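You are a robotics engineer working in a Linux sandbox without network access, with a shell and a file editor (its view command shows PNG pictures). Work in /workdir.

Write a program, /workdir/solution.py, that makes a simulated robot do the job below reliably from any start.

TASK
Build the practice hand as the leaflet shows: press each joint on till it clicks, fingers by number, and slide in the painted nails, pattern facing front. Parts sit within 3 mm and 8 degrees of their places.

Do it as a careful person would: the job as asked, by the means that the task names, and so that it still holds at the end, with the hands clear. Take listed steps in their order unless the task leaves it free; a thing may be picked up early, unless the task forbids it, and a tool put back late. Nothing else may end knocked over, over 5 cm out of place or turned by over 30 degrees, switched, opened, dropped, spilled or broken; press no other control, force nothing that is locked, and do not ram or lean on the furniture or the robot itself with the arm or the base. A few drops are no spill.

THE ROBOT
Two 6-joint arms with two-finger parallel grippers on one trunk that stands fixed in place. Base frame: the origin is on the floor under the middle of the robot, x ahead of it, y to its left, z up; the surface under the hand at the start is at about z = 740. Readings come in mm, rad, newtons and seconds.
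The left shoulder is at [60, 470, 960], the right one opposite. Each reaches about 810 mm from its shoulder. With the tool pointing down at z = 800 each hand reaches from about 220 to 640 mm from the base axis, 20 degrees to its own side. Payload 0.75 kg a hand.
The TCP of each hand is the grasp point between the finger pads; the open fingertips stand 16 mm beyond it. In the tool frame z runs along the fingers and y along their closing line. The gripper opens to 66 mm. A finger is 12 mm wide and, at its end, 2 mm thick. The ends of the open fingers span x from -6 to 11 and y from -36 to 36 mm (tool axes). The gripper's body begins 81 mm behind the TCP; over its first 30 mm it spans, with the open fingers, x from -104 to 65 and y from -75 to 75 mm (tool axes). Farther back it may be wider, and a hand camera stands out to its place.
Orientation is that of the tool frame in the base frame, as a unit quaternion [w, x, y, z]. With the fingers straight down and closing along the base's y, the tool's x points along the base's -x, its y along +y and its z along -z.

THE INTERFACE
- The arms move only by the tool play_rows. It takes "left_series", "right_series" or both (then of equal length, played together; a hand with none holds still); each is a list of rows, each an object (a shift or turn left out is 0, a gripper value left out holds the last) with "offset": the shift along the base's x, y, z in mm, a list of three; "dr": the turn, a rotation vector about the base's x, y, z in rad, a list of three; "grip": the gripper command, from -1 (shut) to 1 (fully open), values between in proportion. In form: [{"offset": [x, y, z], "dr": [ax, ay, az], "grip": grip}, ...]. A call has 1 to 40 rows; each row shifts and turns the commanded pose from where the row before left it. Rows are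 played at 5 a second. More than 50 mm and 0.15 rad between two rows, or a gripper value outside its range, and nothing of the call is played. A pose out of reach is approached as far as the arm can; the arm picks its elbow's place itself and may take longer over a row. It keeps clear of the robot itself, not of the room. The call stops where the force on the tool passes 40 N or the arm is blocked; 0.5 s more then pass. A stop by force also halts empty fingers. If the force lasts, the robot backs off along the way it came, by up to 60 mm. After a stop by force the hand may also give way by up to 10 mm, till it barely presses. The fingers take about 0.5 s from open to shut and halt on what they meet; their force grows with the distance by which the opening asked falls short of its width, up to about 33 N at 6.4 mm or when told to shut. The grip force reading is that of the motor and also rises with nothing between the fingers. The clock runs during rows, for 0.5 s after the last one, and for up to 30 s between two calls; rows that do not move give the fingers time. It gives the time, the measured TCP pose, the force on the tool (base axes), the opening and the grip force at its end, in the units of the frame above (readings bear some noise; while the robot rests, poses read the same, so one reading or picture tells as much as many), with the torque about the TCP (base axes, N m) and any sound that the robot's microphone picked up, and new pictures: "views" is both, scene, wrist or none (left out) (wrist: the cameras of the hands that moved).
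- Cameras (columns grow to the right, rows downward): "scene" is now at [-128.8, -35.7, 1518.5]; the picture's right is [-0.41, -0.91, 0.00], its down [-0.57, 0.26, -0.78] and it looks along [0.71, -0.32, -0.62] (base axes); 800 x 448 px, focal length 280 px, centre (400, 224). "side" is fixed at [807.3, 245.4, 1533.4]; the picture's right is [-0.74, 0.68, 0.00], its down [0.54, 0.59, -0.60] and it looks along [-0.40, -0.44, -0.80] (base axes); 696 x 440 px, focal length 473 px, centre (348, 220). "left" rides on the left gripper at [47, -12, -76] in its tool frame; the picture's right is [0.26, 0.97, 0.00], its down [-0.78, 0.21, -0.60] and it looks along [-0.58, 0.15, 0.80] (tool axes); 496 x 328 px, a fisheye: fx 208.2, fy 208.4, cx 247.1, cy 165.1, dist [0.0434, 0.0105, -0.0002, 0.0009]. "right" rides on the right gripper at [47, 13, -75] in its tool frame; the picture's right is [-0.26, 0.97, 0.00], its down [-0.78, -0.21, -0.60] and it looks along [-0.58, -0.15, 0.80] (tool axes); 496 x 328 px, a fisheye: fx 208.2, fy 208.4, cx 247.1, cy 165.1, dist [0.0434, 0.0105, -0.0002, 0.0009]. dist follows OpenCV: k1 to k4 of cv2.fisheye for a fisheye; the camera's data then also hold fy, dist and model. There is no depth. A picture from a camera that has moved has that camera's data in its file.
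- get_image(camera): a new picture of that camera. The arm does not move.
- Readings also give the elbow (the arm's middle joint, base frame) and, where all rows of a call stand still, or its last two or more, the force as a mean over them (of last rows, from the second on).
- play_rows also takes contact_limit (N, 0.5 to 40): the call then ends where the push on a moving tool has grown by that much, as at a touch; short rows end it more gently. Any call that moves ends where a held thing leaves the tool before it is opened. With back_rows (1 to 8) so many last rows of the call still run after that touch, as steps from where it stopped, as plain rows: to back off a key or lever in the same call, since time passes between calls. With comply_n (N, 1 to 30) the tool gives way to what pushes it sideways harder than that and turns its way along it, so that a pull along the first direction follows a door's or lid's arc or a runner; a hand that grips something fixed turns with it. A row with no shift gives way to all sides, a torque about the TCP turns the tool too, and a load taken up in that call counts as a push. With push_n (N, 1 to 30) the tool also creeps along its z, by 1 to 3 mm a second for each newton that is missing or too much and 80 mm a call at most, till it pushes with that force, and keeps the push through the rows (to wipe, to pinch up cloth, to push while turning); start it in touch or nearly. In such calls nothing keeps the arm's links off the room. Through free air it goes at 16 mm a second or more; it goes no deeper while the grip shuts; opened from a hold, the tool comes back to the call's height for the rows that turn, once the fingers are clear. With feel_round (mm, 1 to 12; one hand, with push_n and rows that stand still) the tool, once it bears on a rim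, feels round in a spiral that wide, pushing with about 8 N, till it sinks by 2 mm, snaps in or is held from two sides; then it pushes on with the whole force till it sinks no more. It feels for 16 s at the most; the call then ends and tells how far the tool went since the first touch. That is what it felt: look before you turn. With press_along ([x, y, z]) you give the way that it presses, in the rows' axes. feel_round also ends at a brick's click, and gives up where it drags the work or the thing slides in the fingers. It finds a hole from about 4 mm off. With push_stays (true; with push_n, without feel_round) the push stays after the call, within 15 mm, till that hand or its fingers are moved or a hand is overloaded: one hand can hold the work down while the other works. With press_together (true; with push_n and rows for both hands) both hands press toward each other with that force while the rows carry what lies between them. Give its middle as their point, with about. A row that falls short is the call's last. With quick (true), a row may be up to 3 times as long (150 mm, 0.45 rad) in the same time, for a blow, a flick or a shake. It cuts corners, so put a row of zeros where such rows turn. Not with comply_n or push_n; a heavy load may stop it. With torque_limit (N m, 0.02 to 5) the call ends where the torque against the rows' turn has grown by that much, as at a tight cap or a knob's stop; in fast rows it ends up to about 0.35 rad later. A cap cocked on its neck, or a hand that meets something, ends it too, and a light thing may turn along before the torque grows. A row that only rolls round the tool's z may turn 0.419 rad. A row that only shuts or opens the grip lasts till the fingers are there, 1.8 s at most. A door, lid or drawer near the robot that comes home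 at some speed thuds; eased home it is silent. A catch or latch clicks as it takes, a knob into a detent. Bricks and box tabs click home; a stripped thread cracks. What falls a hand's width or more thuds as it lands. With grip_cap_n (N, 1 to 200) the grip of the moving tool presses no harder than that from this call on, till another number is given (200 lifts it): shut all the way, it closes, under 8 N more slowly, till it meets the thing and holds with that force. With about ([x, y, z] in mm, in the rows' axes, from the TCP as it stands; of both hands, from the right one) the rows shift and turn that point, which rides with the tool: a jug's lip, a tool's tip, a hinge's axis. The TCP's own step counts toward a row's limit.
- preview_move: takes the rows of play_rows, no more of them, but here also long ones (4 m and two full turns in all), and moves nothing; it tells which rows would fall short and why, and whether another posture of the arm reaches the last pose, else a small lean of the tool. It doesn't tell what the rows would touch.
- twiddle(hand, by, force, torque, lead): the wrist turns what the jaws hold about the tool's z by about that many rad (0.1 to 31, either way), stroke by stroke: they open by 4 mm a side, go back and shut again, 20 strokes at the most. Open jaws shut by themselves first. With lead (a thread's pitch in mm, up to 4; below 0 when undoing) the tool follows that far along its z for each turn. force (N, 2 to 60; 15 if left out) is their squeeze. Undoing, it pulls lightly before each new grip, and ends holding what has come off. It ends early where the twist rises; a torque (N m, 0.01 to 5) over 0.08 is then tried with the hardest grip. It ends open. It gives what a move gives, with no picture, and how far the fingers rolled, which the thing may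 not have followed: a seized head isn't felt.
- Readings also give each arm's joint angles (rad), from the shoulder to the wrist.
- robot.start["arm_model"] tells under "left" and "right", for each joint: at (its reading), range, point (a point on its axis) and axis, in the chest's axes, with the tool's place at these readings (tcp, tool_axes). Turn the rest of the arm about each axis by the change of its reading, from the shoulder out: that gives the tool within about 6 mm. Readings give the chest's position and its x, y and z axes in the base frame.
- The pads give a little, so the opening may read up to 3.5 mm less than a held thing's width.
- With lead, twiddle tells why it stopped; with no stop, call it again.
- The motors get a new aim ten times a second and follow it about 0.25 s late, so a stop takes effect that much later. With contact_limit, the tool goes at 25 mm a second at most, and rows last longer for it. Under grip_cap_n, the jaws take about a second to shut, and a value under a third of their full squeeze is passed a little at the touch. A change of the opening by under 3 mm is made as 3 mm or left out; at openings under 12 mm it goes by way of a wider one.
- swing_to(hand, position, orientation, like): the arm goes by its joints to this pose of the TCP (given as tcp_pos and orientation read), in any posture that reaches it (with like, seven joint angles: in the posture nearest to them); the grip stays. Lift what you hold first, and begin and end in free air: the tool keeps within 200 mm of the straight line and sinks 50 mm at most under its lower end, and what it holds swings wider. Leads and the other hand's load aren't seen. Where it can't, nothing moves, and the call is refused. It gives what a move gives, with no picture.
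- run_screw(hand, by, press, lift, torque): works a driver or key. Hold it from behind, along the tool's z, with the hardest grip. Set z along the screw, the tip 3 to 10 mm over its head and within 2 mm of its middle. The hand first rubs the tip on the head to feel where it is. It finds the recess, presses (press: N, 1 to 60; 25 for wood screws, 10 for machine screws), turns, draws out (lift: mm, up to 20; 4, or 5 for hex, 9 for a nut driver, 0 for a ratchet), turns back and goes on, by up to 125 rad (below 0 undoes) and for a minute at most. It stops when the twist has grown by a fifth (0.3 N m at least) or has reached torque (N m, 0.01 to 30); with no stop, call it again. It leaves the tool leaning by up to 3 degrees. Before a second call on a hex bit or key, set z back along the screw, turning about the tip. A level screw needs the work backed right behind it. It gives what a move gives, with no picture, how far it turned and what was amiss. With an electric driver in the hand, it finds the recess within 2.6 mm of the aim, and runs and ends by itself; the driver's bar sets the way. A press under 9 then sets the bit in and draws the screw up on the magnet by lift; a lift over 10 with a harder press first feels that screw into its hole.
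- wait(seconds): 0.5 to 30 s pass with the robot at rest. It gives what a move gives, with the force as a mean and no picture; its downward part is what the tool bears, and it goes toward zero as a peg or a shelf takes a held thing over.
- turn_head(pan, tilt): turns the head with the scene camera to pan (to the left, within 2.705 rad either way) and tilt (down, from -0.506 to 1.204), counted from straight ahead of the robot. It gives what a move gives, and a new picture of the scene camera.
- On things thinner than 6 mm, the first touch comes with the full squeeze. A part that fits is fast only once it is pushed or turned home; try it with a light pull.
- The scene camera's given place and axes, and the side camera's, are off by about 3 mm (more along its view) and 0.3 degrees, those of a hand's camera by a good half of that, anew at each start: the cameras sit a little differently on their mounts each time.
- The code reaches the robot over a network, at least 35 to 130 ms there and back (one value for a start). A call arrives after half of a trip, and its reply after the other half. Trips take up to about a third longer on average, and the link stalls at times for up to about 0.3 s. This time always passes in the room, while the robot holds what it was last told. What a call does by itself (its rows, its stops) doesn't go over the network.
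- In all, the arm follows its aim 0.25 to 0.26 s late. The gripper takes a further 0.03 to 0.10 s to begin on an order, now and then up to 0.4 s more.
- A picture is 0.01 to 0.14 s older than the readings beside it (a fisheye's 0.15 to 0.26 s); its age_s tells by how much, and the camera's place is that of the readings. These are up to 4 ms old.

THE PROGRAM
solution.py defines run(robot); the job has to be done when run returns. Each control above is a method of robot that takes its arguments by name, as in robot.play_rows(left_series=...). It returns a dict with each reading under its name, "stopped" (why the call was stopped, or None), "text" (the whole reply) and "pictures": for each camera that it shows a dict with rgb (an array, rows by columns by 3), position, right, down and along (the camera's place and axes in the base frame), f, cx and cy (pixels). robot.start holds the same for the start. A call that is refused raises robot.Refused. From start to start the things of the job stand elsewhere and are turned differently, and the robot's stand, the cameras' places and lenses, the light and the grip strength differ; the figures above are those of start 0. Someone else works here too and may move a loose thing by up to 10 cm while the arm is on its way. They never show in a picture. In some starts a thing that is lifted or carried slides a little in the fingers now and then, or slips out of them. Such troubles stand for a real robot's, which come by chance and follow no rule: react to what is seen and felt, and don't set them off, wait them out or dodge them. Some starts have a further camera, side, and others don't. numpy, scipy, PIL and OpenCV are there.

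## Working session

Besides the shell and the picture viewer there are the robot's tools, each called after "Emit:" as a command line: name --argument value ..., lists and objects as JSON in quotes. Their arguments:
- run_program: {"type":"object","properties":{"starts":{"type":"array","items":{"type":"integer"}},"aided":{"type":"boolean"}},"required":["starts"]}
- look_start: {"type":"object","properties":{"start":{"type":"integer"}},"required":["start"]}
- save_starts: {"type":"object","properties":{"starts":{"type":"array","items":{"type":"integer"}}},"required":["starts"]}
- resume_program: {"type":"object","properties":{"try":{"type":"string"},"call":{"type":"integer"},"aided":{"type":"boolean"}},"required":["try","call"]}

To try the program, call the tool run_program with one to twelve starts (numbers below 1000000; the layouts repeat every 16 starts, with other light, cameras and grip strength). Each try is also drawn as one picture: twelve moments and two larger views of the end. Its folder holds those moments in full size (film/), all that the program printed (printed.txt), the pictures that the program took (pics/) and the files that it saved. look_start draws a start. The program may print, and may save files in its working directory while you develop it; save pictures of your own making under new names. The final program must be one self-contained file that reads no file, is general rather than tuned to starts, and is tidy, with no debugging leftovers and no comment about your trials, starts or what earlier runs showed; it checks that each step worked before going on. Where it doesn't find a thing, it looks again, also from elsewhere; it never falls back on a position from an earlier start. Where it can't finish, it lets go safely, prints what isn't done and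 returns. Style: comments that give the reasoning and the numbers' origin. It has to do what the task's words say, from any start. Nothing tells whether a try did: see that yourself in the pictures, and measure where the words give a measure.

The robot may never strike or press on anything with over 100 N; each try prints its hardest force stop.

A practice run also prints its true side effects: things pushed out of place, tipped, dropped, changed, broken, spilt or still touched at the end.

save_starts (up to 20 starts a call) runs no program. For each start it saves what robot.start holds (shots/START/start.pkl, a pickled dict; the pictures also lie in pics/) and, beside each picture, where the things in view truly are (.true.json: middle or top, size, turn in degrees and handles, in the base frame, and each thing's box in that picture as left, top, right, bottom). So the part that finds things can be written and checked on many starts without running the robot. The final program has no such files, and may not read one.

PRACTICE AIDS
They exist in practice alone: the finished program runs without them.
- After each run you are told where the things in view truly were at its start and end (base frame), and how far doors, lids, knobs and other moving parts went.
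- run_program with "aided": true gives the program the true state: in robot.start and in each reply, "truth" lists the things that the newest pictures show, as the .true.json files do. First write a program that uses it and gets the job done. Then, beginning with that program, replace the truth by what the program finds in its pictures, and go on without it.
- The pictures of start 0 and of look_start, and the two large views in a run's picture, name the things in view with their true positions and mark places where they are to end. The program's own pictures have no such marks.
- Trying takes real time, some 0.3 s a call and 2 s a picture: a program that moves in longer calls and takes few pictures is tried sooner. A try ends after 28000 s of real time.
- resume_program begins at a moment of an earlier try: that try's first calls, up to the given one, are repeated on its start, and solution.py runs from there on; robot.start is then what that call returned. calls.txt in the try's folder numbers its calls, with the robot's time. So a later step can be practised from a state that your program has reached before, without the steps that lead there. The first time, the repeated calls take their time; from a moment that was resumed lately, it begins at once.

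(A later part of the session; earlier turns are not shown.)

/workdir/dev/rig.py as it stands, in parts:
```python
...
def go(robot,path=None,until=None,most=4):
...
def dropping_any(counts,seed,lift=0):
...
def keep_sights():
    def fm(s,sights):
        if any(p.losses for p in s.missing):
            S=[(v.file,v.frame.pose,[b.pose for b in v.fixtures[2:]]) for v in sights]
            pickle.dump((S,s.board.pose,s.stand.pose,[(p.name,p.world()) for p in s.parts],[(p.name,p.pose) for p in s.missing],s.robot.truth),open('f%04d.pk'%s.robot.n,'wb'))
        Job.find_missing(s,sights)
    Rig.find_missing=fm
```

Emit:
run_program --starts '[206,207,208,209,210,211]' --aided true

```text
start 206: the program ran to its end; ended at 599 s after 271 calls; force stops 0; side effects: none; picture: runs/068_start206/film.png
truly, at the start (base frame, mm): wrist cuff middle [507.0, 111.0, 759.0], turned 70.0 degrees; painted nail middle [605.0, -238.0, 769.0], turned -90.0 degrees; painted nail middle [605.0, -318.0, 769.0], turned -90.0 degrees; painted nail middle [605.0, -198.0, 769.0], turned -90.0 degrees; painted nail middle [605.0, -158.0, 769.0], turned -90.0 degrees; painted nail middle [605.0, -278.0, 769.0], turned -90.0 degrees; practice palm middle [588.0, 138.0, 795.0], turned -90.0 degrees; practice thumb middle [394.0, -260.0, 748.0], turned 101.0 degrees; practice fingertip middle [541.0, -135.0, 757.0], turned -149.0 degrees; practice finger middle [486.0, -137.0, 756.0], turned -161.0 degrees; practice fingertip middle [580.0, -130.0, 757.0], turned 111.0 degrees; practice finger middle [475.0, -318.0, 779.0], turned -90.0 degrees; practice fingertip middle [577.0, -201.0, 757.0], turned 21.0 degrees; practice finger middle [481.0, -183.0, 756.0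], turned -112.0 degrees; practice fingertip middle [667.0, -162.0, 749.0], turned -174.0 degrees; practice finger middle [475.0, -238.0, 770.0], turned -90.0 degrees
truly, at the end (base frame, mm): wrist cuff middle [543.0, -48.0, 777.0], turned -88.0 degrees; painted nail middle [605.0, -238.0, 769.0], turned -90.0 degrees; painted nail middle [605.0, -318.0, 769.0], turned -90.0 degrees; painted nail middle [605.0, -198.0, 769.0], turned -90.0 degrees; painted nail middle [605.0, -158.0, 769.0], turned -90.0 degrees; painted nail middle [605.0, -278.0, 769.0], turned -90.0 degrees; practice palm middle [543.0, -32.0, 835.0], turned -91.0 degrees; practice thumb middle [394.0, -260.0, 748.0], turned 101.0 degrees; practice fingertip middle [541.0, -135.0, 757.0], turned -149.0 degrees; practice finger middle [486.0, -137.0, 756.0], turned -161.0 degrees; practice fingertip middle [580.0, -130.0, 757.0], turned 111.0 degrees; practice finger middle [475.0, -318.0, 779.0], turned -90.0 degrees; practice fingertip middle [577.0, -201.0, 757.0], turned 21.0 degrees; practice finger middle [481.0, -183.0, 756.0], turned -112.0 degrees; practice fingertip middle [667.0, -162.0, 749.0], turned -174.0 degrees; practice finger middle [475.0, -238.0, 770.0], turned -90.0 degrees
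Trouble: dropped on purpose
Trouble: dropped on purpose
Trouble: dropped on purpose
stopped early
calls 271 real 886 s cpu 75

start 207: the program ran to its end; ended at 886 s after 387 calls; force stops 0; side effects: none; picture: runs/068_start207/film.png
truly, at the start (base frame, mm): wrist cuff middle [487.0, 151.0, 759.0], turned 82.0 degrees; painted nail middle [605.0, -238.0, 769.0], turned -90.0 degrees; painted nail middle [605.0, -318.0, 769.0], turned -90.0 degrees; painted nail middle [605.0, -198.0, 769.0], turned -90.0 degrees; painted nail middle [605.0, -158.0, 769.0], turned -90.0 degrees; painted nail middle [605.0, -278.0, 769.0], turned -90.0 degrees; practice palm middle [588.0, 138.0, 795.0], turned -90.0 degrees; practice thumb middle [420.0, -285.0, 748.0], turned 25.0 degrees; practice fingertip middle [512.0, -200.0, 757.0], turned 18.0 degrees; practice finger middle [461.0, -145.0, 756.0], turned -90.0 degrees; practice fingertip middle [546.0, -218.0, 757.0], turned -123.0 degrees; practice finger middle [475.0, -318.0, 779.0], turned -90.0 degrees; practice fingertip middle [462.0, -103.0, 757.0], turned -78.0 degrees; practice finger middle [475.0, -198.0, 776.0], turned -90.0 degrees; practice fingertip middle [727.0, -335.0, 749.0], turned 45.0 degrees; practice finger middle [475.0, -238.0, 770.0], turned -90.0 degrees
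truly, at the end (base frame, mm): wrist cuff middle [542.0, -48.0, 777.0], turned -90.0 degrees; painted nail middle [605.0, -238.0, 769.0], turned -90.0 degrees; painted nail middle [605.0, -318.0, 769.0], turned -90.0 degrees; painted nail middle [605.0, -198.0, 769.0], turned -90.0 degrees; painted nail middle [605.0, -158.0, 769.0], turned -90.0 degrees; painted nail middle [605.0, -278.0, 769.0], turned -90.0 degrees; practice palm middle [543.0, -32.0, 835.0], turned -91.0 degrees; practice thumb middle [420.0, -285.0, 748.0], turned 25.0 degrees; practice fingertip middle [512.0, -200.0, 757.0], turned 18.0 degrees; practice finger middle [469.0, -145.0, 756.0], turned -49.0 degrees; practice fingertip middle [546.0, -218.0, 757.0], turned -123.0 degrees; practice finger middle [475.0, -318.0, 779.0], turned -90.0 degrees; practice fingertip middle [485.0, -108.0, 757.0], turned -63.0 degrees; practice finger middle [475.0, -198.0, 776.0], turned -90.0 degrees; practice fingertip middle [727.0, -335.0, 749.0], turned 45.0 degrees; practice finger middle [475.0, -238.0, 770.0], turned -90.0 degrees
Trouble: dropped on purpose
Trouble: the jaws missed the palm
Trouble: dropped on purpose
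Trouble: dropped on purpose
Trouble: the jaws were held up over the palm
Trouble: the jaws were held up over the palm
Trouble: the jaws missed the palm
Trouble: the jaws were held up over the palm
stopped early
calls 387 real 1246 s cpu 91

start 208: the program ran to its end; ended at 801 s after 349 calls; force stops 0; side effects: none; picture: runs/068_start208/film.png
truly, at the start (base frame, mm): wrist cuff middle [501.0, 26.0, 759.0], turned 29.0 degrees; painted nail middle [605.0, -248.0, 769.0], turned -90.0 degrees; painted nail middle [605.0, -208.0, 769.0], turned -90.0 degrees; practice palm middle [588.0, 88.0, 795.0], turned -90.0 degrees; practice thumb middle [471.0, -427.0, 748.0], turned 135.0 degrees; practice fingertip middle [525.0, -183.0, 757.0], turned 160.0 degrees; practice finger middle [475.0, -208.0, 774.0], turned -90.0 degrees; practice fingertip middle [525.0, -239.0, 757.0], turned -41.0 degrees; practice finger middle [475.0, -368.0, 779.0], turned -90.0 degrees; practice fingertip middle [538.0, -288.0, 766.0], turned -90.0 degrees; practice finger middle [475.0, -248.0, 776.0], turned -90.0 degrees; practice fingertip middle [548.0, -343.0, 757.0], turned -176.0 degrees; practice finger middle [475.0, -288.0, 770.0], turned -90.0 degrees; practice fingertip middle [663.0, -341.0, 750.0], turned 109.0 degrees; practice stand middle [543.0, -98.0, 778.0], turned -90.0 degrees; practice work board middle [543.0, -98.0, 753.0], turned -90.0 degrees
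truly, at the end (base frame, mm): wrist cuff middle [542.0, -98.0, 777.0], turned -91.0 degrees; painted nail middle [605.0, -288.0, 769.0], turned -90.0 degrees; painted nail middle [605.0, -368.0, 769.0], turned -90.0 degrees; painted nail middle [605.0, -248.0, 769.0], turned -90.0 degrees; painted nail middle [605.0, -208.0, 769.0], turned -90.0 degrees; painted nail middle [605.0, -328.0, 769.0], turned -90.0 degrees; practice palm middle [543.0, -82.0, 835.0], turned -91.0 degrees; practice thumb middle [471.0, -427.0, 748.0], turned 135.0 degrees; practice fingertip middle [525.0, -182.0, 757.0], turned 160.0 degrees; practice finger middle [475.0, -208.0, 774.0], turned -90.0 degrees; practice fingertip middle [525.0, -239.0, 757.0], turned -41.0 degrees; practice finger middle [475.0, -368.0, 779.0], turned -90.0 degrees; practice fingertip middle [538.0, -288.0, 766.0], turned -90.0 degrees; practice finger middle [475.0, -248.0, 776.0], turned -90.0 degrees; practice fingertip middle [548.0, -343.0, 757.0], turned -176.0 degrees; practice finger middle [475.0, -288.0, 770.0], turned -90.0 degrees
Trouble: dropped on purpose
Trouble: dropped on purpose
Trouble: the jaws were held up over the palm
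Trouble: the jaws were held up over the palm
Trouble: dropped on purpose
stopped early
calls 349 real 1088 s cpu 91

start 209: the program ran to its end; ended at 892 s after 402 calls; force stops 0; side effects: none; picture: runs/068_start209/film.png
truly, at the start (base frame, mm): wrist cuff middle [487.0, 82.0, 759.0], turned 69.0 degrees; painted nail middle [605.0, -238.0, 769.0], turned -90.0 degrees; painted nail middle [605.0, -318.0, 769.0], turned -90.0 degrees; painted nail middle [605.0, -198.0, 769.0], turned -90.0 degrees; painted nail middle [605.0, -158.0, 769.0], turned -90.0 degrees; painted nail middle [605.0, -278.0, 769.0], turned -90.0 degrees; practice palm middle [588.0, 138.0, 795.0], turned -90.0 degrees; practice thumb middle [401.0, -277.0, 748.0], turned 45.0 degrees; practice fingertip middle [563.0, -163.0, 757.0], turned -52.0 degrees; practice finger middle [475.0, -158.0, 774.0], turned -90.0 degrees; practice fingertip middle [566.0, -203.0, 757.0], turned 164.0 degrees; practice finger middle [475.0, -318.0, 779.0], turned -90.0 degrees; practice fingertip middle [518.0, -160.0, 757.0], turned -142.0 degrees; practice finger middle [475.0, -198.0, 776.0], turned -90.0 degrees; practice fingertip middle [488.0, -409.0, 749.0], turned 53.0 degrees; practice finger middle [475.0, -238.0, 770.0], turned -90.0 degrees
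truly, at the end (base frame, mm): wrist cuff middle [543.0, -49.0, 777.0], turned -90.0 degrees; painted nail middle [605.0, -238.0, 769.0], turned -90.0 degrees; painted nail middle [605.0, -318.0, 769.0], turned -90.0 degrees; painted nail middle [605.0, -198.0, 769.0], turned -90.0 degrees; painted nail middle [605.0, -158.0, 769.0], turned -90.0 degrees; painted nail middle [605.0, -278.0, 769.0], turned -90.0 degrees; practice palm middle [543.0, -32.0, 835.0], turned -90.0 degrees; practice thumb middle [401.0, -277.0, 748.0], turned 45.0 degrees; practice fingertip middle [563.0, -163.0, 757.0], turned -52.0 degrees; practice finger middle [475.0, -158.0, 774.0], turned -90.0 degrees; practice fingertip middle [566.0, -203.0, 757.0], turned 164.0 degrees; practice finger middle [475.0, -318.0, 779.0], turned -90.0 degrees; practice fingertip middle [518.0, -160.0, 757.0], turned -142.0 degrees; practice finger middle [475.0, -198.0, 776.0], turned -90.0 degrees; practice fingertip middle [488.0, -409.0, 749.0], turned 53.0 degrees; practice finger middle [475.0, -238.0, 770.0], turned -90.0 degrees
Trouble: dropped on purpose
Trouble: the jaws missed the palm
Trouble: the jaws missed the palm
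Trouble: the jaws were held up over the palm
Trouble: dropped on purpose
Trouble: the left hand was stopped: stopped in row 5 (left hand): the held thing left the tool; the commanded pose is now the measured one
Trouble: the jaws were held up over the palm
Trouble: dropped on purpose
stopped early
calls 402 real 1236 s cpu 84

start 210: the program ran to its end; ended at 482 s after 210 calls; force stops 0; side effects: none; picture: runs/068_start210/film.png
truly, at the start (base frame, mm): wrist cuff middle [476.0, 90.0, 759.0], turned -68.0 degrees; painted nail middle [605.0, -238.0, 769.0], turned -90.0 degrees; painted nail middle [605.0, -318.0, 769.0], turned -90.0 degrees; painted nail middle [605.0, -198.0, 769.0], turned -90.0 degrees; painted nail middle [605.0, -158.0, 769.0], turned -90.0 degrees; painted nail middle [605.0, -278.0, 769.0], turned -90.0 degrees; practice palm middle [588.0, 138.0, 795.0], turned -90.0 degrees; practice thumb middle [412.0, -299.0, 748.0], turned 60.0 degrees; practice fingertip middle [557.0, -147.0, 757.0], turned -33.0 degrees; practice finger middle [475.0, -158.0, 774.0], turned -90.0 degrees; practice fingertip middle [590.0, 36.0, 757.0], turned 157.0 degrees; practice finger middle [475.0, -318.0, 779.0], turned -90.0 degrees; practice fingertip middle [550.0, -209.0, 757.0], turned -94.0 degrees; practice finger middle [475.0, -198.0, 776.0], turned -90.0 degrees; practice fingertip middle [696.0, -211.0, 749.0], turned 82.0 degrees; practice finger middle [475.0, -238.0, 770.0], turned -90.0 degrees
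truly, at the end (base frame, mm): wrist cuff middle [543.0, -48.0, 777.0], turned -88.0 degrees; painted nail middle [605.0, -238.0, 769.0], turned -90.0 degrees; painted nail middle [605.0, -318.0, 769.0], turned -90.0 degrees; painted nail middle [605.0, -198.0, 769.0], turned -90.0 degrees; painted nail middle [605.0, -158.0, 769.0], turned -90.0 degrees; painted nail middle [605.0, -278.0, 769.0], turned -90.0 degrees; practice palm middle [543.0, -32.0, 835.0], turned -90.0 degrees; practice thumb middle [412.0, -299.0, 748.0], turned 60.0 degrees; practice fingertip middle [557.0, -147.0, 757.0], turned -33.0 degrees; practice finger middle [475.0, -158.0, 774.0], turned -90.0 degrees; practice fingertip middle [590.0, 37.0, 757.0], turned 157.0 degrees; practice finger middle [475.0, -318.0, 779.0], turned -90.0 degrees; practice fingertip middle [550.0, -209.0, 757.0], turned -94.0 degrees; practice finger middle [475.0, -198.0, 776.0], turned -90.0 degrees; practice fingertip middle [696.0, -211.0, 749.0], turned 82.0 degrees; practice finger middle [475.0, -238.0, 770.0], turned -90.0 degrees
Trouble: dropped on purpose
Trouble: dropped on purpose
Trouble: dropped on purpose
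stopped early
calls 210 real 722 s cpu 61

start 211: the program ran to its end; ended at 759 s after 334 calls; force stops 0; side effects: none; picture: runs/068_start211/film.png
truly, at the start (base frame, mm): wrist cuff middle [488.0, 122.0, 759.0], turned -90.0 degrees; painted nail middle [605.0, -238.0, 769.0], turned -90.0 degrees; painted nail middle [605.0, -318.0, 769.0], turned -90.0 degrees; painted nail middle [605.0, -198.0, 769.0], turned -90.0 degrees; painted nail middle [605.0, -158.0, 769.0], turned -90.0 degrees; painted nail middle [605.0, -278.0, 769.0], turned -90.0 degrees; practice palm middle [588.0, 138.0, 795.0], turned -90.0 degrees; practice thumb middle [470.0, -382.0, 748.0], turned -41.0 degrees; practice fingertip middle [498.0, 69.0, 757.0], turned 136.0 degrees; practice finger middle [475.0, -158.0, 774.0], turned -90.0 degrees; practice fingertip middle [521.0, -152.0, 757.0], turned 119.0 degrees; practice finger middle [475.0, -318.0, 779.0], turned -90.0 degrees; practice fingertip middle [573.0, -160.0, 757.0], turned 34.0 degrees; practice finger middle [475.0, -198.0, 776.0], turned -90.0 degrees; practice fingertip middle [681.0, -308.0, 749.0], turned -135.0 degrees; practice finger middle [475.0, -238.0, 770.0], turned -90.0 degrees
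truly, at the end (base frame, mm): wrist cuff middle [543.0, -48.0, 777.0], turned -92.0 degrees; painted nail middle [605.0, -238.0, 769.0], turned -90.0 degrees; painted nail middle [605.0, -318.0, 769.0], turned -90.0 degrees; painted nail middle [605.0, -198.0, 769.0], turned -90.0 degrees; painted nail middle [605.0, -158.0, 769.0], turned -90.0 degrees; painted nail middle [605.0, -278.0, 769.0], turned -90.0 degrees; practice palm middle [543.0, -32.0, 835.0], turned -90.0 degrees; practice thumb middle [470.0, -382.0, 748.0], turned -41.0 degrees; practice fingertip middle [498.0, 69.0, 757.0], turned 136.0 degrees; practice finger middle [475.0, -158.0, 774.0], turned -90.0 degrees; practice fingertip middle [521.0, -151.0, 757.0], turned 119.0 degrees; practice finger middle [475.0, -318.0, 779.0], turned -90.0 degrees; practice fingertip middle [573.0, -160.0, 757.0], turned 34.0 degrees; practice finger middle [475.0, -198.0, 776.0], turned -90.0 degrees; practice fingertip middle [681.0, -308.0, 749.0], turned -135.0 degrees; practice finger middle [475.0, -238.0, 770.0], turned -90.0 degrees
Trouble: dropped on purpose
Trouble: dropped on purpose
Trouble: dropped on purpose
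Trouble: the jaws were held up over the palm
Trouble: the jaws missed the palm
stopped early
calls 334 real 1106 s cpu 74
```

```bash
cd /workdir; for s in 207 208 209 211; do echo "--- $s"; sed -n '/===== palm/,$p' runs/068_start$s/notes.txt | grep "TROUBLE\|found\|\] palm\|put \|reached\|gripped\|DROPPED\|in hand" | cut -c1-130; done
```

```text
--- 207
[106] palm [590.2 126.9 790.2] left 3.2 az-89 t45 [-0.4  0.  73.3]
[114] reached [ 1.6  0.8  1.6  0.8  0.2 -0.6] [3.3 0.2 0.9]
[115] gripped 27.7 [ 5.6 -0.8  3.4]
[117] in hand [ 0.   0.8  0.6  0.3 -0.3 -1.4]
[122] put [ 3.9 -4.4  5.9 -1.6 -1.   1.7] [ 3.6 -3.1  5.7] at [390.  -60.  782.6] az-89 t45
[124] palm [390.  -60.  782.6] right 0.5 az89 t45 [ 0.4 -0.  73.3]
[131] reached [ 0.   0.2 -0.5 -0.8  0.6  0.2] [-2.8 -2.3  2.3]
[132] gripped 28.1 [-4.5 -2.6  3.1]
[134] in hand [-0.3  0.8 -0.9  1.  -0.6 -0.2]
[135] DROPPED palm u=0.72 [518.9 -29.1 904.1]
[135] TROUBLE dropped on purpose
[146]    spot [466.  12.] palm 885 0.90
[146] found palm [462.6  10.8 767.9] lying
[146] palm [462.6  10.8 767.9] left 10.2 az-124 t29s [-25.5 -11.3  96. ]
[155] reached [ 5.9  2.9  4.8 -1.1 -1.8  0.8] [3.1 0.9 7.2]
[156] gripped 0.0 [ 5.6 -2.2  3.8]
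[157] TROUBLE the jaws missed the palm
[169]    spot [452.   6.] palm 1054 0.85
[169] found palm [449.5   7.  765.5] lying
[169] palm [449.5   7.  765.5] left 10.0 az-128 t27Hs [-25.5  -7.8 102. ]
[178] reached [ 0.9 -0.5  2.1  0.1  0.   0.9] [ 1.  -0.3  1.5]
[179] gripped 33.4 [ 1.  -0.2  1.6]
[181] in hand [ 0.4 -0.3  1.7 -0.   1.4  1.7]
[186] put [ 2.1 -1.3 -0.2 -0.5 -1.1  0.1] [-4.5  5.2  1.7] at [390.  -60.  782.6] az-90 t61
[188] palm [390.  -60.  782.6] right 0.5 az0 t45 [ 0.4 -0.  73.3]
[195] reached [-0.1  0.6  0.3  0.9 -0.  -0.2] [0.1 1.4 1. ]
[196] gripped 27.9 [-0.1  2.5  2.3]
[198] in hand [-0.1  1.   0.3  0.6  0.1 -0.8]
[199] DROPPED palm u=0.87 [519.6 -43.6 896.3]
[199] TROUBLE dropped on purpose
[210]    spot [ 408. -126.] palm 303 0.77
[210] found palm [ 404.8 -127.4  760.8] lying
[210] found tip [ 485.4 -104.   756.2] lying
[210] palm [ 404.8 -127.4  760.8] right 10.2 az54 t42Hs [-25.5  -6.5 103. ]
[219] reached [-1.3  0.6 -0.2  0.  -0.  -0.2] [1.1 0.6 2.7]
[220] gripped 33.2 [ 1.6 -0.6  1.1]
[222] in hand [ 1.   0.4  0.4  0.2 -3.   0.1]
[227] put [ 0.5 -1.9  0.1 -0.6  0.1  0.1] [-2.3 -5.   1.8] at [390.  -60.  782.6] az1 t47
[229] palm [390.  -60.  782.6] right 0.5 az89 t45 [ 0.4 -0.  73.3]
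[235] reached [ 0.6 -0.3  0.2 -0.1  0.8 -0.1] [-3.1 -1.4  2. ]
[236] gripped 27.9 [-3.7 -1.5  2.3]
[238] in hand [ 0.3  1.  -0.3  0.8  0.2 -0.7]
[239] DROPPED palm u=0.66 [514.5 -32.8 892.7]
[239] TROUBLE dropped on purpose
[250]    spot [450.  18.] palm 788 0.88
[250] found palm [452.3  19.9 762.9] lying
[250] palm [452.3  19.9 762.9] left 10.0 az-134 t35 [-25.5 -11.3  96. ]
[258] reached [ 1.2 -1.  10.4 -1.6 -1.1  0.1] [ 3.3 -0.5  6. ]
[258] TROUBLE the jaws were held up over the palm
[260] palm [450.9  21.3 763.3] left 10.0 az-133 t35H [-25.5  -7.8 102. ]
[269] reached [ 1.1 -0.7  8.  -0.7 -0.8  0.4] [-3.5  2.9  3. ]
[269] TROUBLE the jaws were held up over the palm
[271] palm [452.4  19.7 763.5] left 11.3 az-133 t35 [-25.5 -11.3  96. ]
[274] palm [450.3  19.2 763.6] right 12.5 az42 t10 [-0.  -8.6  4.3]
[284] reached [ 0.4  0.3  0.2  0.2  0.3 -0.5] [-0.1 -0.5  2. ]
[285] gripped 58.3 [ 0.  -1.1  2.8]
[287] in hand [ 0.1  0.1  0.3  0.2 -0.7 -0.1]
[292] put [ 0.5  0.4  0.6  1.2 -0.2  0.1] [1.4 3.7 1.2] at [335.  -60.  755.9] az-73 t10 lying
[294] palm [335.  -60.  755.9] right 6.0 az105 t43 [ -0.  -10.8  97.5]
[303] reached [-3.8 -0.   2.3  0.6 -0.3 -0.5] [ 0.1 -0.4  1.5]
[304] gripped 0.0 [2.7 1.1 1.1]
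[305] TROUBLE the jaws missed the palm
[317]    spot [338. -44.] palm 886 0.78
[317] found palm [336.5 -47.1 755.6] lying
[317] palm [336.5 -47.1 755.6] right 6.0 az94 t44H [ -0.   -6.5 103. ]
[326] reached [ 2.2 -1.5  8.6  0.6 -0.1  0.2] [ 1.3 -0.4  3.2]
[326] TROUBLE the jaws were held up over the palm
[328] palm [336.2 -47.  755.7] right 7.5 az94 t50 [ -0.  -10.3  98.8]
[337] reached [-0.2 -0.7 -0.2  0.5 -0.3 -0.1] [-4.3 -2.6  2.7]
[338] gripped 33.2 [-1.4 -2.5  3.2]
[340] in hand [-0.8  0.1 -0.9  0.3  5.5 -0.1]
[345] put [ 0.2  0.6  0.1 -0.6 -0.1  0.1] [1.7 3.4 3.1] at [390.   25.  782.6] az-2 t13H
[347] palm [390.   25.  782.6] right 0.5 az89 t45 [ 0.4 -0.  73.3]
[353] reached [-0.4 -0.4 -0.3  0.7 -0.5  0.8] [0.4 1.2 1.9]
[354] gripped 28.1 [-1.   0.5  2.9]
[356] in hand [-1.   0.3 -0.1  0.7  0.7  0.6]
--- 208
[99] palm [594.1  72.7 790.2] left 3.6 az-89 t52 [-1.   0.  73.2]
[107] reached [-0.4  0.8 -1.6  0.3  0.9 -0.7] [-9.   4.9  1.6]
[108] gripped 28.2 [ 2.  -1.2  2.3]
[110] in hand [-0.2 -0.1 -1.2 -0.4 -1.1 -0.1]
[115] put [ 3.1 -2.   1.4 -0.6 -0.6  0. ] [ 1.2 -0.3  0.5] at [390.  -60.  782.6] az-90 t51
[117] palm [390.  -60.  782.6] right 0.2 az89 t37 [-0.4  0.  73.3]
[124] reached [-0.9 -1.1 -1.  -0.4  0.3 -0.8] [2.5 1.3 1. ]
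[125] gripped 28.4 [2.2 1.  0.9]
[127] in hand [-1.7  0.9 -1.2  0.9  0.  -1.2]
[128] DROPPED palm u=0.66 [517.2 -70.5 896.3]
[128] TROUBLE dropped on purpose
[138]    spot [394. -64.] palm 193 0.87
[138] found palm [393.6 -63.  782. ]
[138] palm [393.6 -63.  782. ] right 0.2 az90 t37 [-0.4  0.  73.3]
[144] reached [ 0.1  0.7 -0.2 -0.1  0.   0.2] [0.6 0.4 2.4]
[145] gripped 28.2 [ 1.7 -0.8  5. ]
[147] in hand [-0.1  0.2 -1.5  0.1  0.1  0.3]
[148] DROPPED palm u=0.87 [555.9 -92.1 923.6]
[148] TROUBLE dropped on purpose
[158]    spot [720. 346.] palm -26 0.36
[158]    spot [686. 296.] palm -30 0.28
[158]    spot [754. 376.] palm 3 0.53
[158]    spot [358.   4.] palm -12 0.17
[158]    spot [754. 376.] palm 3 0.53
[158]    spot [754. 376.] palm 3 0.53
[191]    spot [328.   6.] palm 148 0.86
[191] found palm [326.3   7.7 754.7] lying
[191] palm [326.3   7.7 754.7] left 12.2 az0 t5H [0.  8.  6.5]
[199] reached [ 0.   0.2 -0.4  0.2 -0.3  0.6] [-3.1  7.   2.2]
[200] gripped 57.2 [-1.5  2.3  1.2]
[202] in hand [-1.6  0.3 -1.3 -0.6 -0.7  0.1]
[207] put [ 1.6 -1.7  2.9 -0.8 -0.6  0.1] [-3.7  6.4  0.4] at [335.   25.  755.9] az110 t6H lying
[209] palm [335.   25.  755.9] right 5.7 az105 t50 [ 0.  10.3 98.8]
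[218] reached [ 0.3  0.2  6.3  0.8 -0.6 -0.8] [ 1.  -0.3  0.7]
[218] TROUBLE the jaws were held up over the palm
[220] palm [335.6  22.9 755.9] right 5.7 az105 t43H [  0.    6.5 103. ]
[228] reached [ 0.5  0.4 11.2 -0.1  0.4  0.1] [-3.4 -1.4  1.8]
[228] TROUBLE the jaws were held up over the palm
[230] palm [336.5  26.5 755.5] right 7.2 az108 t51 [ 0.  10.3 98.8]
[239] reached [-0.1 -0.3  0.  -0.1  0.2 -0.1] [0.2 1.  1.6]
[240] gripped 33.2 [-1.1 -1.1  3.5]
[242] in hand [-0.3  0.  -0.   0.  -0.1 -0. ]
[247] put [ 0.7  1.  -0.5  0.3 -0.6  0.4] [ 0.1 -0.4  0.9] at [390.  -60.  782.6] az89 t15H
[249] palm [390.  -60.  782.6] right 0.2 az0 t37 [-0.4  0.  73.3]
[255] reached [-0.4  0.3 -0.  -0.   0.2  0.3] [0.6 1.7 2. ]
[256] gripped 28.2 [-0.2 -0.7  3.3]
[258] in hand [-0.6  0.3 -0.   0.4  0.   0.1]
[259] DROPPED palm u=0.30 [434.6 -80.5 850.1]
[259] TROUBLE dropped on purpose
[270]    spot [ 386. -150.] palm 708 0.87
[270] found palm [ 381.3 -150.6  755.1] lying
[270] palm [ 381.3 -150.6  755.1] right 12.2 az40 t6 [-0.  -8.  -0.5]
[279] reached [ 0.6  0.4  0.1 -0.1  0.1 -0.1] [-3.2 -4.5  2.7]
[280] gripped 57.2 [-4.2 -5.6  1.9]
[282] in hand [ 0.5  0.   0.  -0.2 -0.1 -0.2]
[287] put [-0.2 -0.3 -0.4 -0.4  0.4 -0.1] [-3.2 -5.6  1. ] at [335.  -60.  755.9] az103 t5 lying
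[289] palm [335.  -60.  755.9] right 5.7 az105 t50 [ -0.  -10.3  98.8]
[297] reached [-0.6 -0.  -0.2  0.3 -0.1  0.1] [-4.1 -1.5  3.2]
[298] gripped 33.2 [-2.9 -1.4  3.1]
[300] in hand [-1.   0.4  2.3  0.8  2.8 -0.4]
[305] put [-0.7 -0.4 -0.4 -0.7  0.5 -0.4] [-3.2 -6.7 -0.5] at [390.   25.  782.6] az-1 t14H
[307] palm [390.   25.  782.6] right 0.2 az89 t37 [-0.4  0.  73.3]
[313] reached [ 0.9 -0.5 -1.  -0.3  0.3 -0.4] [2.1 0.9 0.4]
[314] gripped 28.4 [0.8 0.  2.8]
[316] in hand [-1.1  0.4 -0.8 -0.1 -0.2 -0.5]
--- 209
[111] palm [588.2 131.6 790.2] left 3.0 az-89 t45 [-0.4  0.  73.3]
[119] reached [ 0.1  0.1 -1.2  0.5  1.2 -0.3] [ 5.7 -1.5 -0.6]
[120] gripped 28.1 [-1.6  0.3 -0.5]
[122] in hand [-0.7 -0.3 -2.  -0.5 -0.3  0.2]
[127] put [ 1.3 -0.7 -0.1 -0.9 -1.1  0.5] [ 1.3 -1.3  0.4] at [390.  -60.  782.6] az-90 t45
[129] palm [390.  -60.  782.6] right 0.4 az89 t45 [ 0.4 -0.  73.3]
[136] reached [-0.4  0.4  0.3  0.3 -0.2  0.2] [-4.2 -2.6  1.9]
[137] gripped 27.8 [-3.  -1.7  1.2]
[139] in hand [ 0.4  0.5 -0.2  0.7  0.5 -0.2]
[140] DROPPED palm u=0.71 [518.3 -29.3 900.7]
[140] TROUBLE dropped on purpose
[151]    spot [490.  32.] palm 808 0.85
[151] found palm [489.5  31.  771.8] lying
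[151] palm [489.5  31.  771.8] right 12.7 az9 t34s [-0.  -8.7  2. ]
[160] reached [ 0.  -0.5  0.3 -0.5 -0.   0.4] [-4.3 -7.   2.5]
[161] gripped 0.0 [-3.  -5.3  2.8]
[162] TROUBLE the jaws missed the palm
[174]    spot [500.  48.] palm 921 0.83
[174] found palm [503.1  50.1 763.3] lying
[174] palm [503.1  50.1 763.3] left 15.6 az-55 t16Hs [-2.1 -7.7  6.5]
[183] reached [-0.3 -0.2 -0.5  0.7  0.1  0.3] [ 2.9 -2.6  0.4]
[184] gripped 56.7 [ 2.1 -2.8  1.7]
[186] in hand [-1.4  0.6 -1.7  0.2 -0.9  3.3]
[190] put [-0.6  0.9 -0.8  0.5  0.4 -0.4] [-5.   6.7  0.9] at [335.   25.  755.9] az174 t16Hs lying
[192] palm [335.   25.  755.9] right 5.9 az105 t43H [ -0.   -6.5 103. ]
[201] reached [-1.2 -2.6  1.7 -0.4  0.5  1. ] [ 2.1  2.4 -1.3]
[202] gripped 0.0 [ 1.2  2.  -1.9]
[203] TROUBLE the jaws missed the palm
[216]    spot [334.  40.] palm 988 0.85
[216] found palm [333.   38.2 754.5] lying
[216] palm [333.   38.2 754.5] right 6.9 az88 t51 [ -0.  -10.3  98.8]
[226] reached [ 1.7  0.5  7.9  0.5 -0.6  1. ] [-1.1 -0.1  0.1]
[226] TROUBLE the jaws were held up over the palm
[228] palm [331.7  37.3 755.6] right 8.4 az88 t58 [ -0.   -9.4 100.2]
[239] reached [-0.1 -0.7  0.5  0.1 -0.2 -0.2] [-2.5 -3.5  2.2]
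[240] gripped 33.3 [-0.7 -1.4  1.9]
[242] in hand [-0.3 -0.1  0.2 -0.3  0.4  0.5]
[247] put [ 1.8  3.7  0.8  1.2 -0.9  0.3] [0.7 2.  3.7] at [390.   25.  782.6] az15 t38H
[249] palm [390.   25.  782.6] right 0.4 az104 t45 [ 0.4 -0.  73.3]
[255] reached [-0.3  0.5  0.1 -0.9  0.5 -0.3] [-4.  -3.5  2.4]
[256] gripped 27.8 [-1.  -2.3  2.4]
[258] in hand [ 0.5  1.1 -0.4  0.4 -0.8 -0.9]
[259] DROPPED palm u=0.96 [553.7 -39.3 890.3]
[259] TROUBLE dropped on purpose
[269]    spot [554.  62.] palm 584 0.83
[269] found palm [553.1  64.3 763.1] lying
[269] palm [553.1  64.3 763.1] left 15.5 az1 t42Hs [-0.8 -3.1 -5.1]
[278] reached [ 0.5  1.1  0.1  0.4  0.2 -0.1] [-5.1  6.7  2.1]
[279] gripped 58.2 [-4.8  5.1  2. ]
[281] in hand [  4.4   0.5  -1.9   0.8 -15.3  -0.8]
[282] TROUBLE the left hand was stopped: stopped in row 5 (left hand): the held thing left the tool; the commanded pose is now the
[292]    spot [500.  50.] palm 1152 0.87
[292] found palm [500.1  50.6 769.5] lying
[292] palm [500.1  50.6 769.5] left 12.6 az-68 t9s [-0.  -8.   6.5]
[300] reached [-1.   0.8 -2.2  0.8  0.3  0.2] [ 3.1 -4.1  0.1]
[301] gripped 56.9 [ 2.9 -2.7  1.8]
[303] in hand [-2.   0.4 -0.8  0.5 -1.5  1. ]
[308] put [-1.   0.3 -0.6 -0.2  0.1 -0.1] [-0.3 -0.5  0.9] at [335.   25.  755.9] az100 t6H lying
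[310] palm [335.   25.  755.9] right 5.9 az105 t43H [ -0.   -6.5 103. ]
[318] reached [ 0.4  1.  10.7 -0.2  0.1  0.4] [-2.5 -2.1  1.2]
[318] TROUBLE the jaws were held up over the palm
[320] palm [334.3  25.1 755.4] right 5.9 az104 t51 [ -0.  -10.3  98.8]
[329] reached [ 1.3 -0.1  0.8 -0.6  0.3  0.5] [-3.3 -2.5  2.4]
[330] gripped 33.3 [-4.  -3.   2.4]
[332] in hand [ 0.2  0.2  0.5  0.4 -0.1 -0.3]
[337] put [ 0.2 -0.1 -1.  -0.1  0.   0.9] [-0.5  0.6  2.2] at [390.   25.  782.6] az0 t45H
[339] palm [390.   25.  782.6] right 0.4 az89 t45 [ 0.4 -0.  73.3]
[345] reached [ 0.5  0.4  0.6 -0.6  1.1 -0.1] [-2.9 -3.1  2.1]
[346] gripped 27.8 [-4.1 -3.6  2.4]
[348] in hand [ 0.8  0.5 -0.   0.6 -0.5 -0.5]
[349] DROPPED palm u=0.38 [460.8  17.  857.9]
[349] TROUBLE dropped on purpose
[361]    spot [376.  32.] palm 313 0.87
[361] found palm [374.3  29.7 781.5]
[361] palm [374.3  29.7 781.5] right 0.8 az79 t60 [ 1.7 -0.  73. ]
[367] reached [-0.5 -0.5 -0.4  0.2 -0.1  0.8] [-4.3 -3.9  2.1]
[368] gripped 27.8 [-2.5 -2.2  2.9]
[370] in hand [-0.7  0.5 -1.5  0.6 -0.1 -0.3]
--- 211
[122] palm [579.4 127.4 790.2] left 3.2 az-89 t45 [-0.4  0.  73.3]
[130] reached [-0.1 -0.7  0.1  0.2  0.  -0.4] [-8.2  2.2  3. ]
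[131] gripped 28.2 [-9.1  2.1  2.5]
[133] in hand [ 0.6 -0.1 -1.8 -0.4  0.3  0.1]
[138] put [-2.   1.3 -1.   0.4  0.4  0.5] [ 2.6 -0.5  2. ] at [335.  110.  782.6] az-150 t45
[140] palm [335.  110.  782.6] right 0.5 az29 t45 [ 0.4 -0.  73.3]
[147] reached [-0.7 -0.7 -1.7 -1.5  0.3 -0.5] [ 0.4  3.2 -0.5]
[148] gripped 28.4 [-0.3  0.4 -0.6]
[150] in hand [-2.1 -0.  -0.4 -0.2 -1.1 -0. ]
[151] DROPPED palm u=0.46 [439.3  26.7 861.5]
[151] TROUBLE dropped on purpose
[163]    spot [420. -18.] palm 834 0.85
[163] found palm [419.4 -18.9 760.4] lying
[163] palm [419.4 -18.9 760.4] right 6.8 az82 t35s [ -0.  -11.3  96. ]
[171] reached [-0.8  0.7  0.1  0.4 -0.2 -0.1] [1.5 0.2 1.7]
[172] gripped 33.4 [ 0.4 -1.2  3. ]
[174] in hand [-0.4  0.1  0.3 -0.8  0.1  0.7]
[179] put [-0.4 -1.3 -0.8 -0.  -0.1  0.3] [ 0.4 -0.1  2.4] at [ 335.  -145.   782.6] az91 t59H
[181] palm [ 335.  -145.   782.6] right 0.5 az180 t45 [ 0.4 -0.  73.3]
[188] reached [ 0.4  0.5 -0.5 -0.2  0.7 -0.2] [-6.1 -4.1  2.2]
[189] gripped 28.2 [-6.4 -3.4  2.1]
[191] in hand [-0.4  0.3 -0.5  0.3  0.8 -0.2]
[192] DROPPED palm u=0.23 [ 382.5 -112.7  813. ]
[192] TROUBLE dropped on purpose
[203]    spot [ 346. -136.] palm 600 0.94
[203] found palm [ 345.7 -134.1  781.8]
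[203] palm [ 345.7 -134.1  781.8] right 1.0 az-157 t45 [ 0.4 -0.  73.3]
[210] reached [ 0.5  0.6  1.2 -0.2  0.4  0.3] [0.3 0.7 1.3]
[211] gripped 27.7 [4.7 4.9 4.8]
[213] in hand [0.7 0.4 0.5 0.8 0.5 0.2]
[214] DROPPED palm u=0.36 [410.2 -84.9 820.5]
[214] TROUBLE dropped on purpose
[225]    spot [300. -42.] palm 300 0.82
[225] found palm [297.5 -39.5 754.3] lying
[225] palm [297.5 -39.5 754.3] right 12.5 az-26 t5H [-0.  -8.   6.5]
[234] reached [ 0.8 -0.2  0.4 -0.6  0.2 -0. ] [-4.4 -5.   0.2]
[235] gripped 57.9 [-2.8 -4.2  1.6]
[237] in hand [-0.8  0.1  0.5  0.8 -0.7  0.1]
[242] put [-0.3 -0.3  0.  -0.3  0.   0. ] [-2.2 -4.7 -0.6] at [335.  -60.  755.9] az96 t5H lying
[244] palm [335.  -60.  755.9] right 6.0 az105 t35H [ -0.   -7.8 102. ]
[251] reached [ 0.7  0.1 12.   0.2 -0.1  0.2] [-2.  -2.8  1.4]
[251] TROUBLE the jaws were held up over the palm
[253] palm [334.5 -59.4 755.8] right 6.0 az103 t36 [ -0.  -11.3  96. ]
[263] reached [-3.  -2.7  2.1 -0.1 -0.  -0.2] [-0.2  0.3  0.1]
[264] gripped 0.0 [1.8 1.2 1.4]
[265] TROUBLE the jaws missed the palm
[277]    spot [338. -48.] palm 1001 0.83
[277] found palm [337.9 -48.  755.2] lying
[277] palm [337.9 -48.  755.2] right 7.3 az89 t59 [ -0.   -9.4 100.2]
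[286] reached [ 0.5 -0.7 -0.2  0.   0.1  0.6] [-3.  -1.1  3.4]
[287] gripped 33.2 [-2.2 -1.5  4. ]
[289] in hand [-4.5  0.3  2.3  0.3 14.2 -0.3]
[294] put [ 2.9  3.1  1.2  1.3 -0.8  0.1] [1.6 0.7 3.4] at [335.  -60.  782.6] az29 t23H
[296] palm [335.  -60.  782.6] right 0.5 az120 t45 [ 0.4 -0.  73.3]
[302] reached [ 0.  -0.6 -0.7  0.4  0.1 -0.7] [1.3 1.2 0.6]
[303] gripped 28.2 [1.2 0.6 2.9]
[305] in hand [-0.5  1.3 -0.4  0.2  0.4 -1.7]
```

```bash
cd /workdir; cat > solution.py <<'E'
import sys; sys.path.insert(0,'/workdir/dev')
from rig import go,dropping_any,keep_sights
import numpy as np
def run(robot):
    seed=int(abs(np.sum(robot.start['pictures']['scene']['rgb'].astype(int))))
    rng=np.random.default_rng(seed+1)
    a,b=rng.choice(5,2,replace=False)+1
    keep_sights();dropping_any({'finger %d'%a:1,'finger %d'%b:1,'tip':2,'nail %d'%(rng.integers(5)+1):1},seed)
    go(robot,most=9)
E
```

```text
(no output)
```

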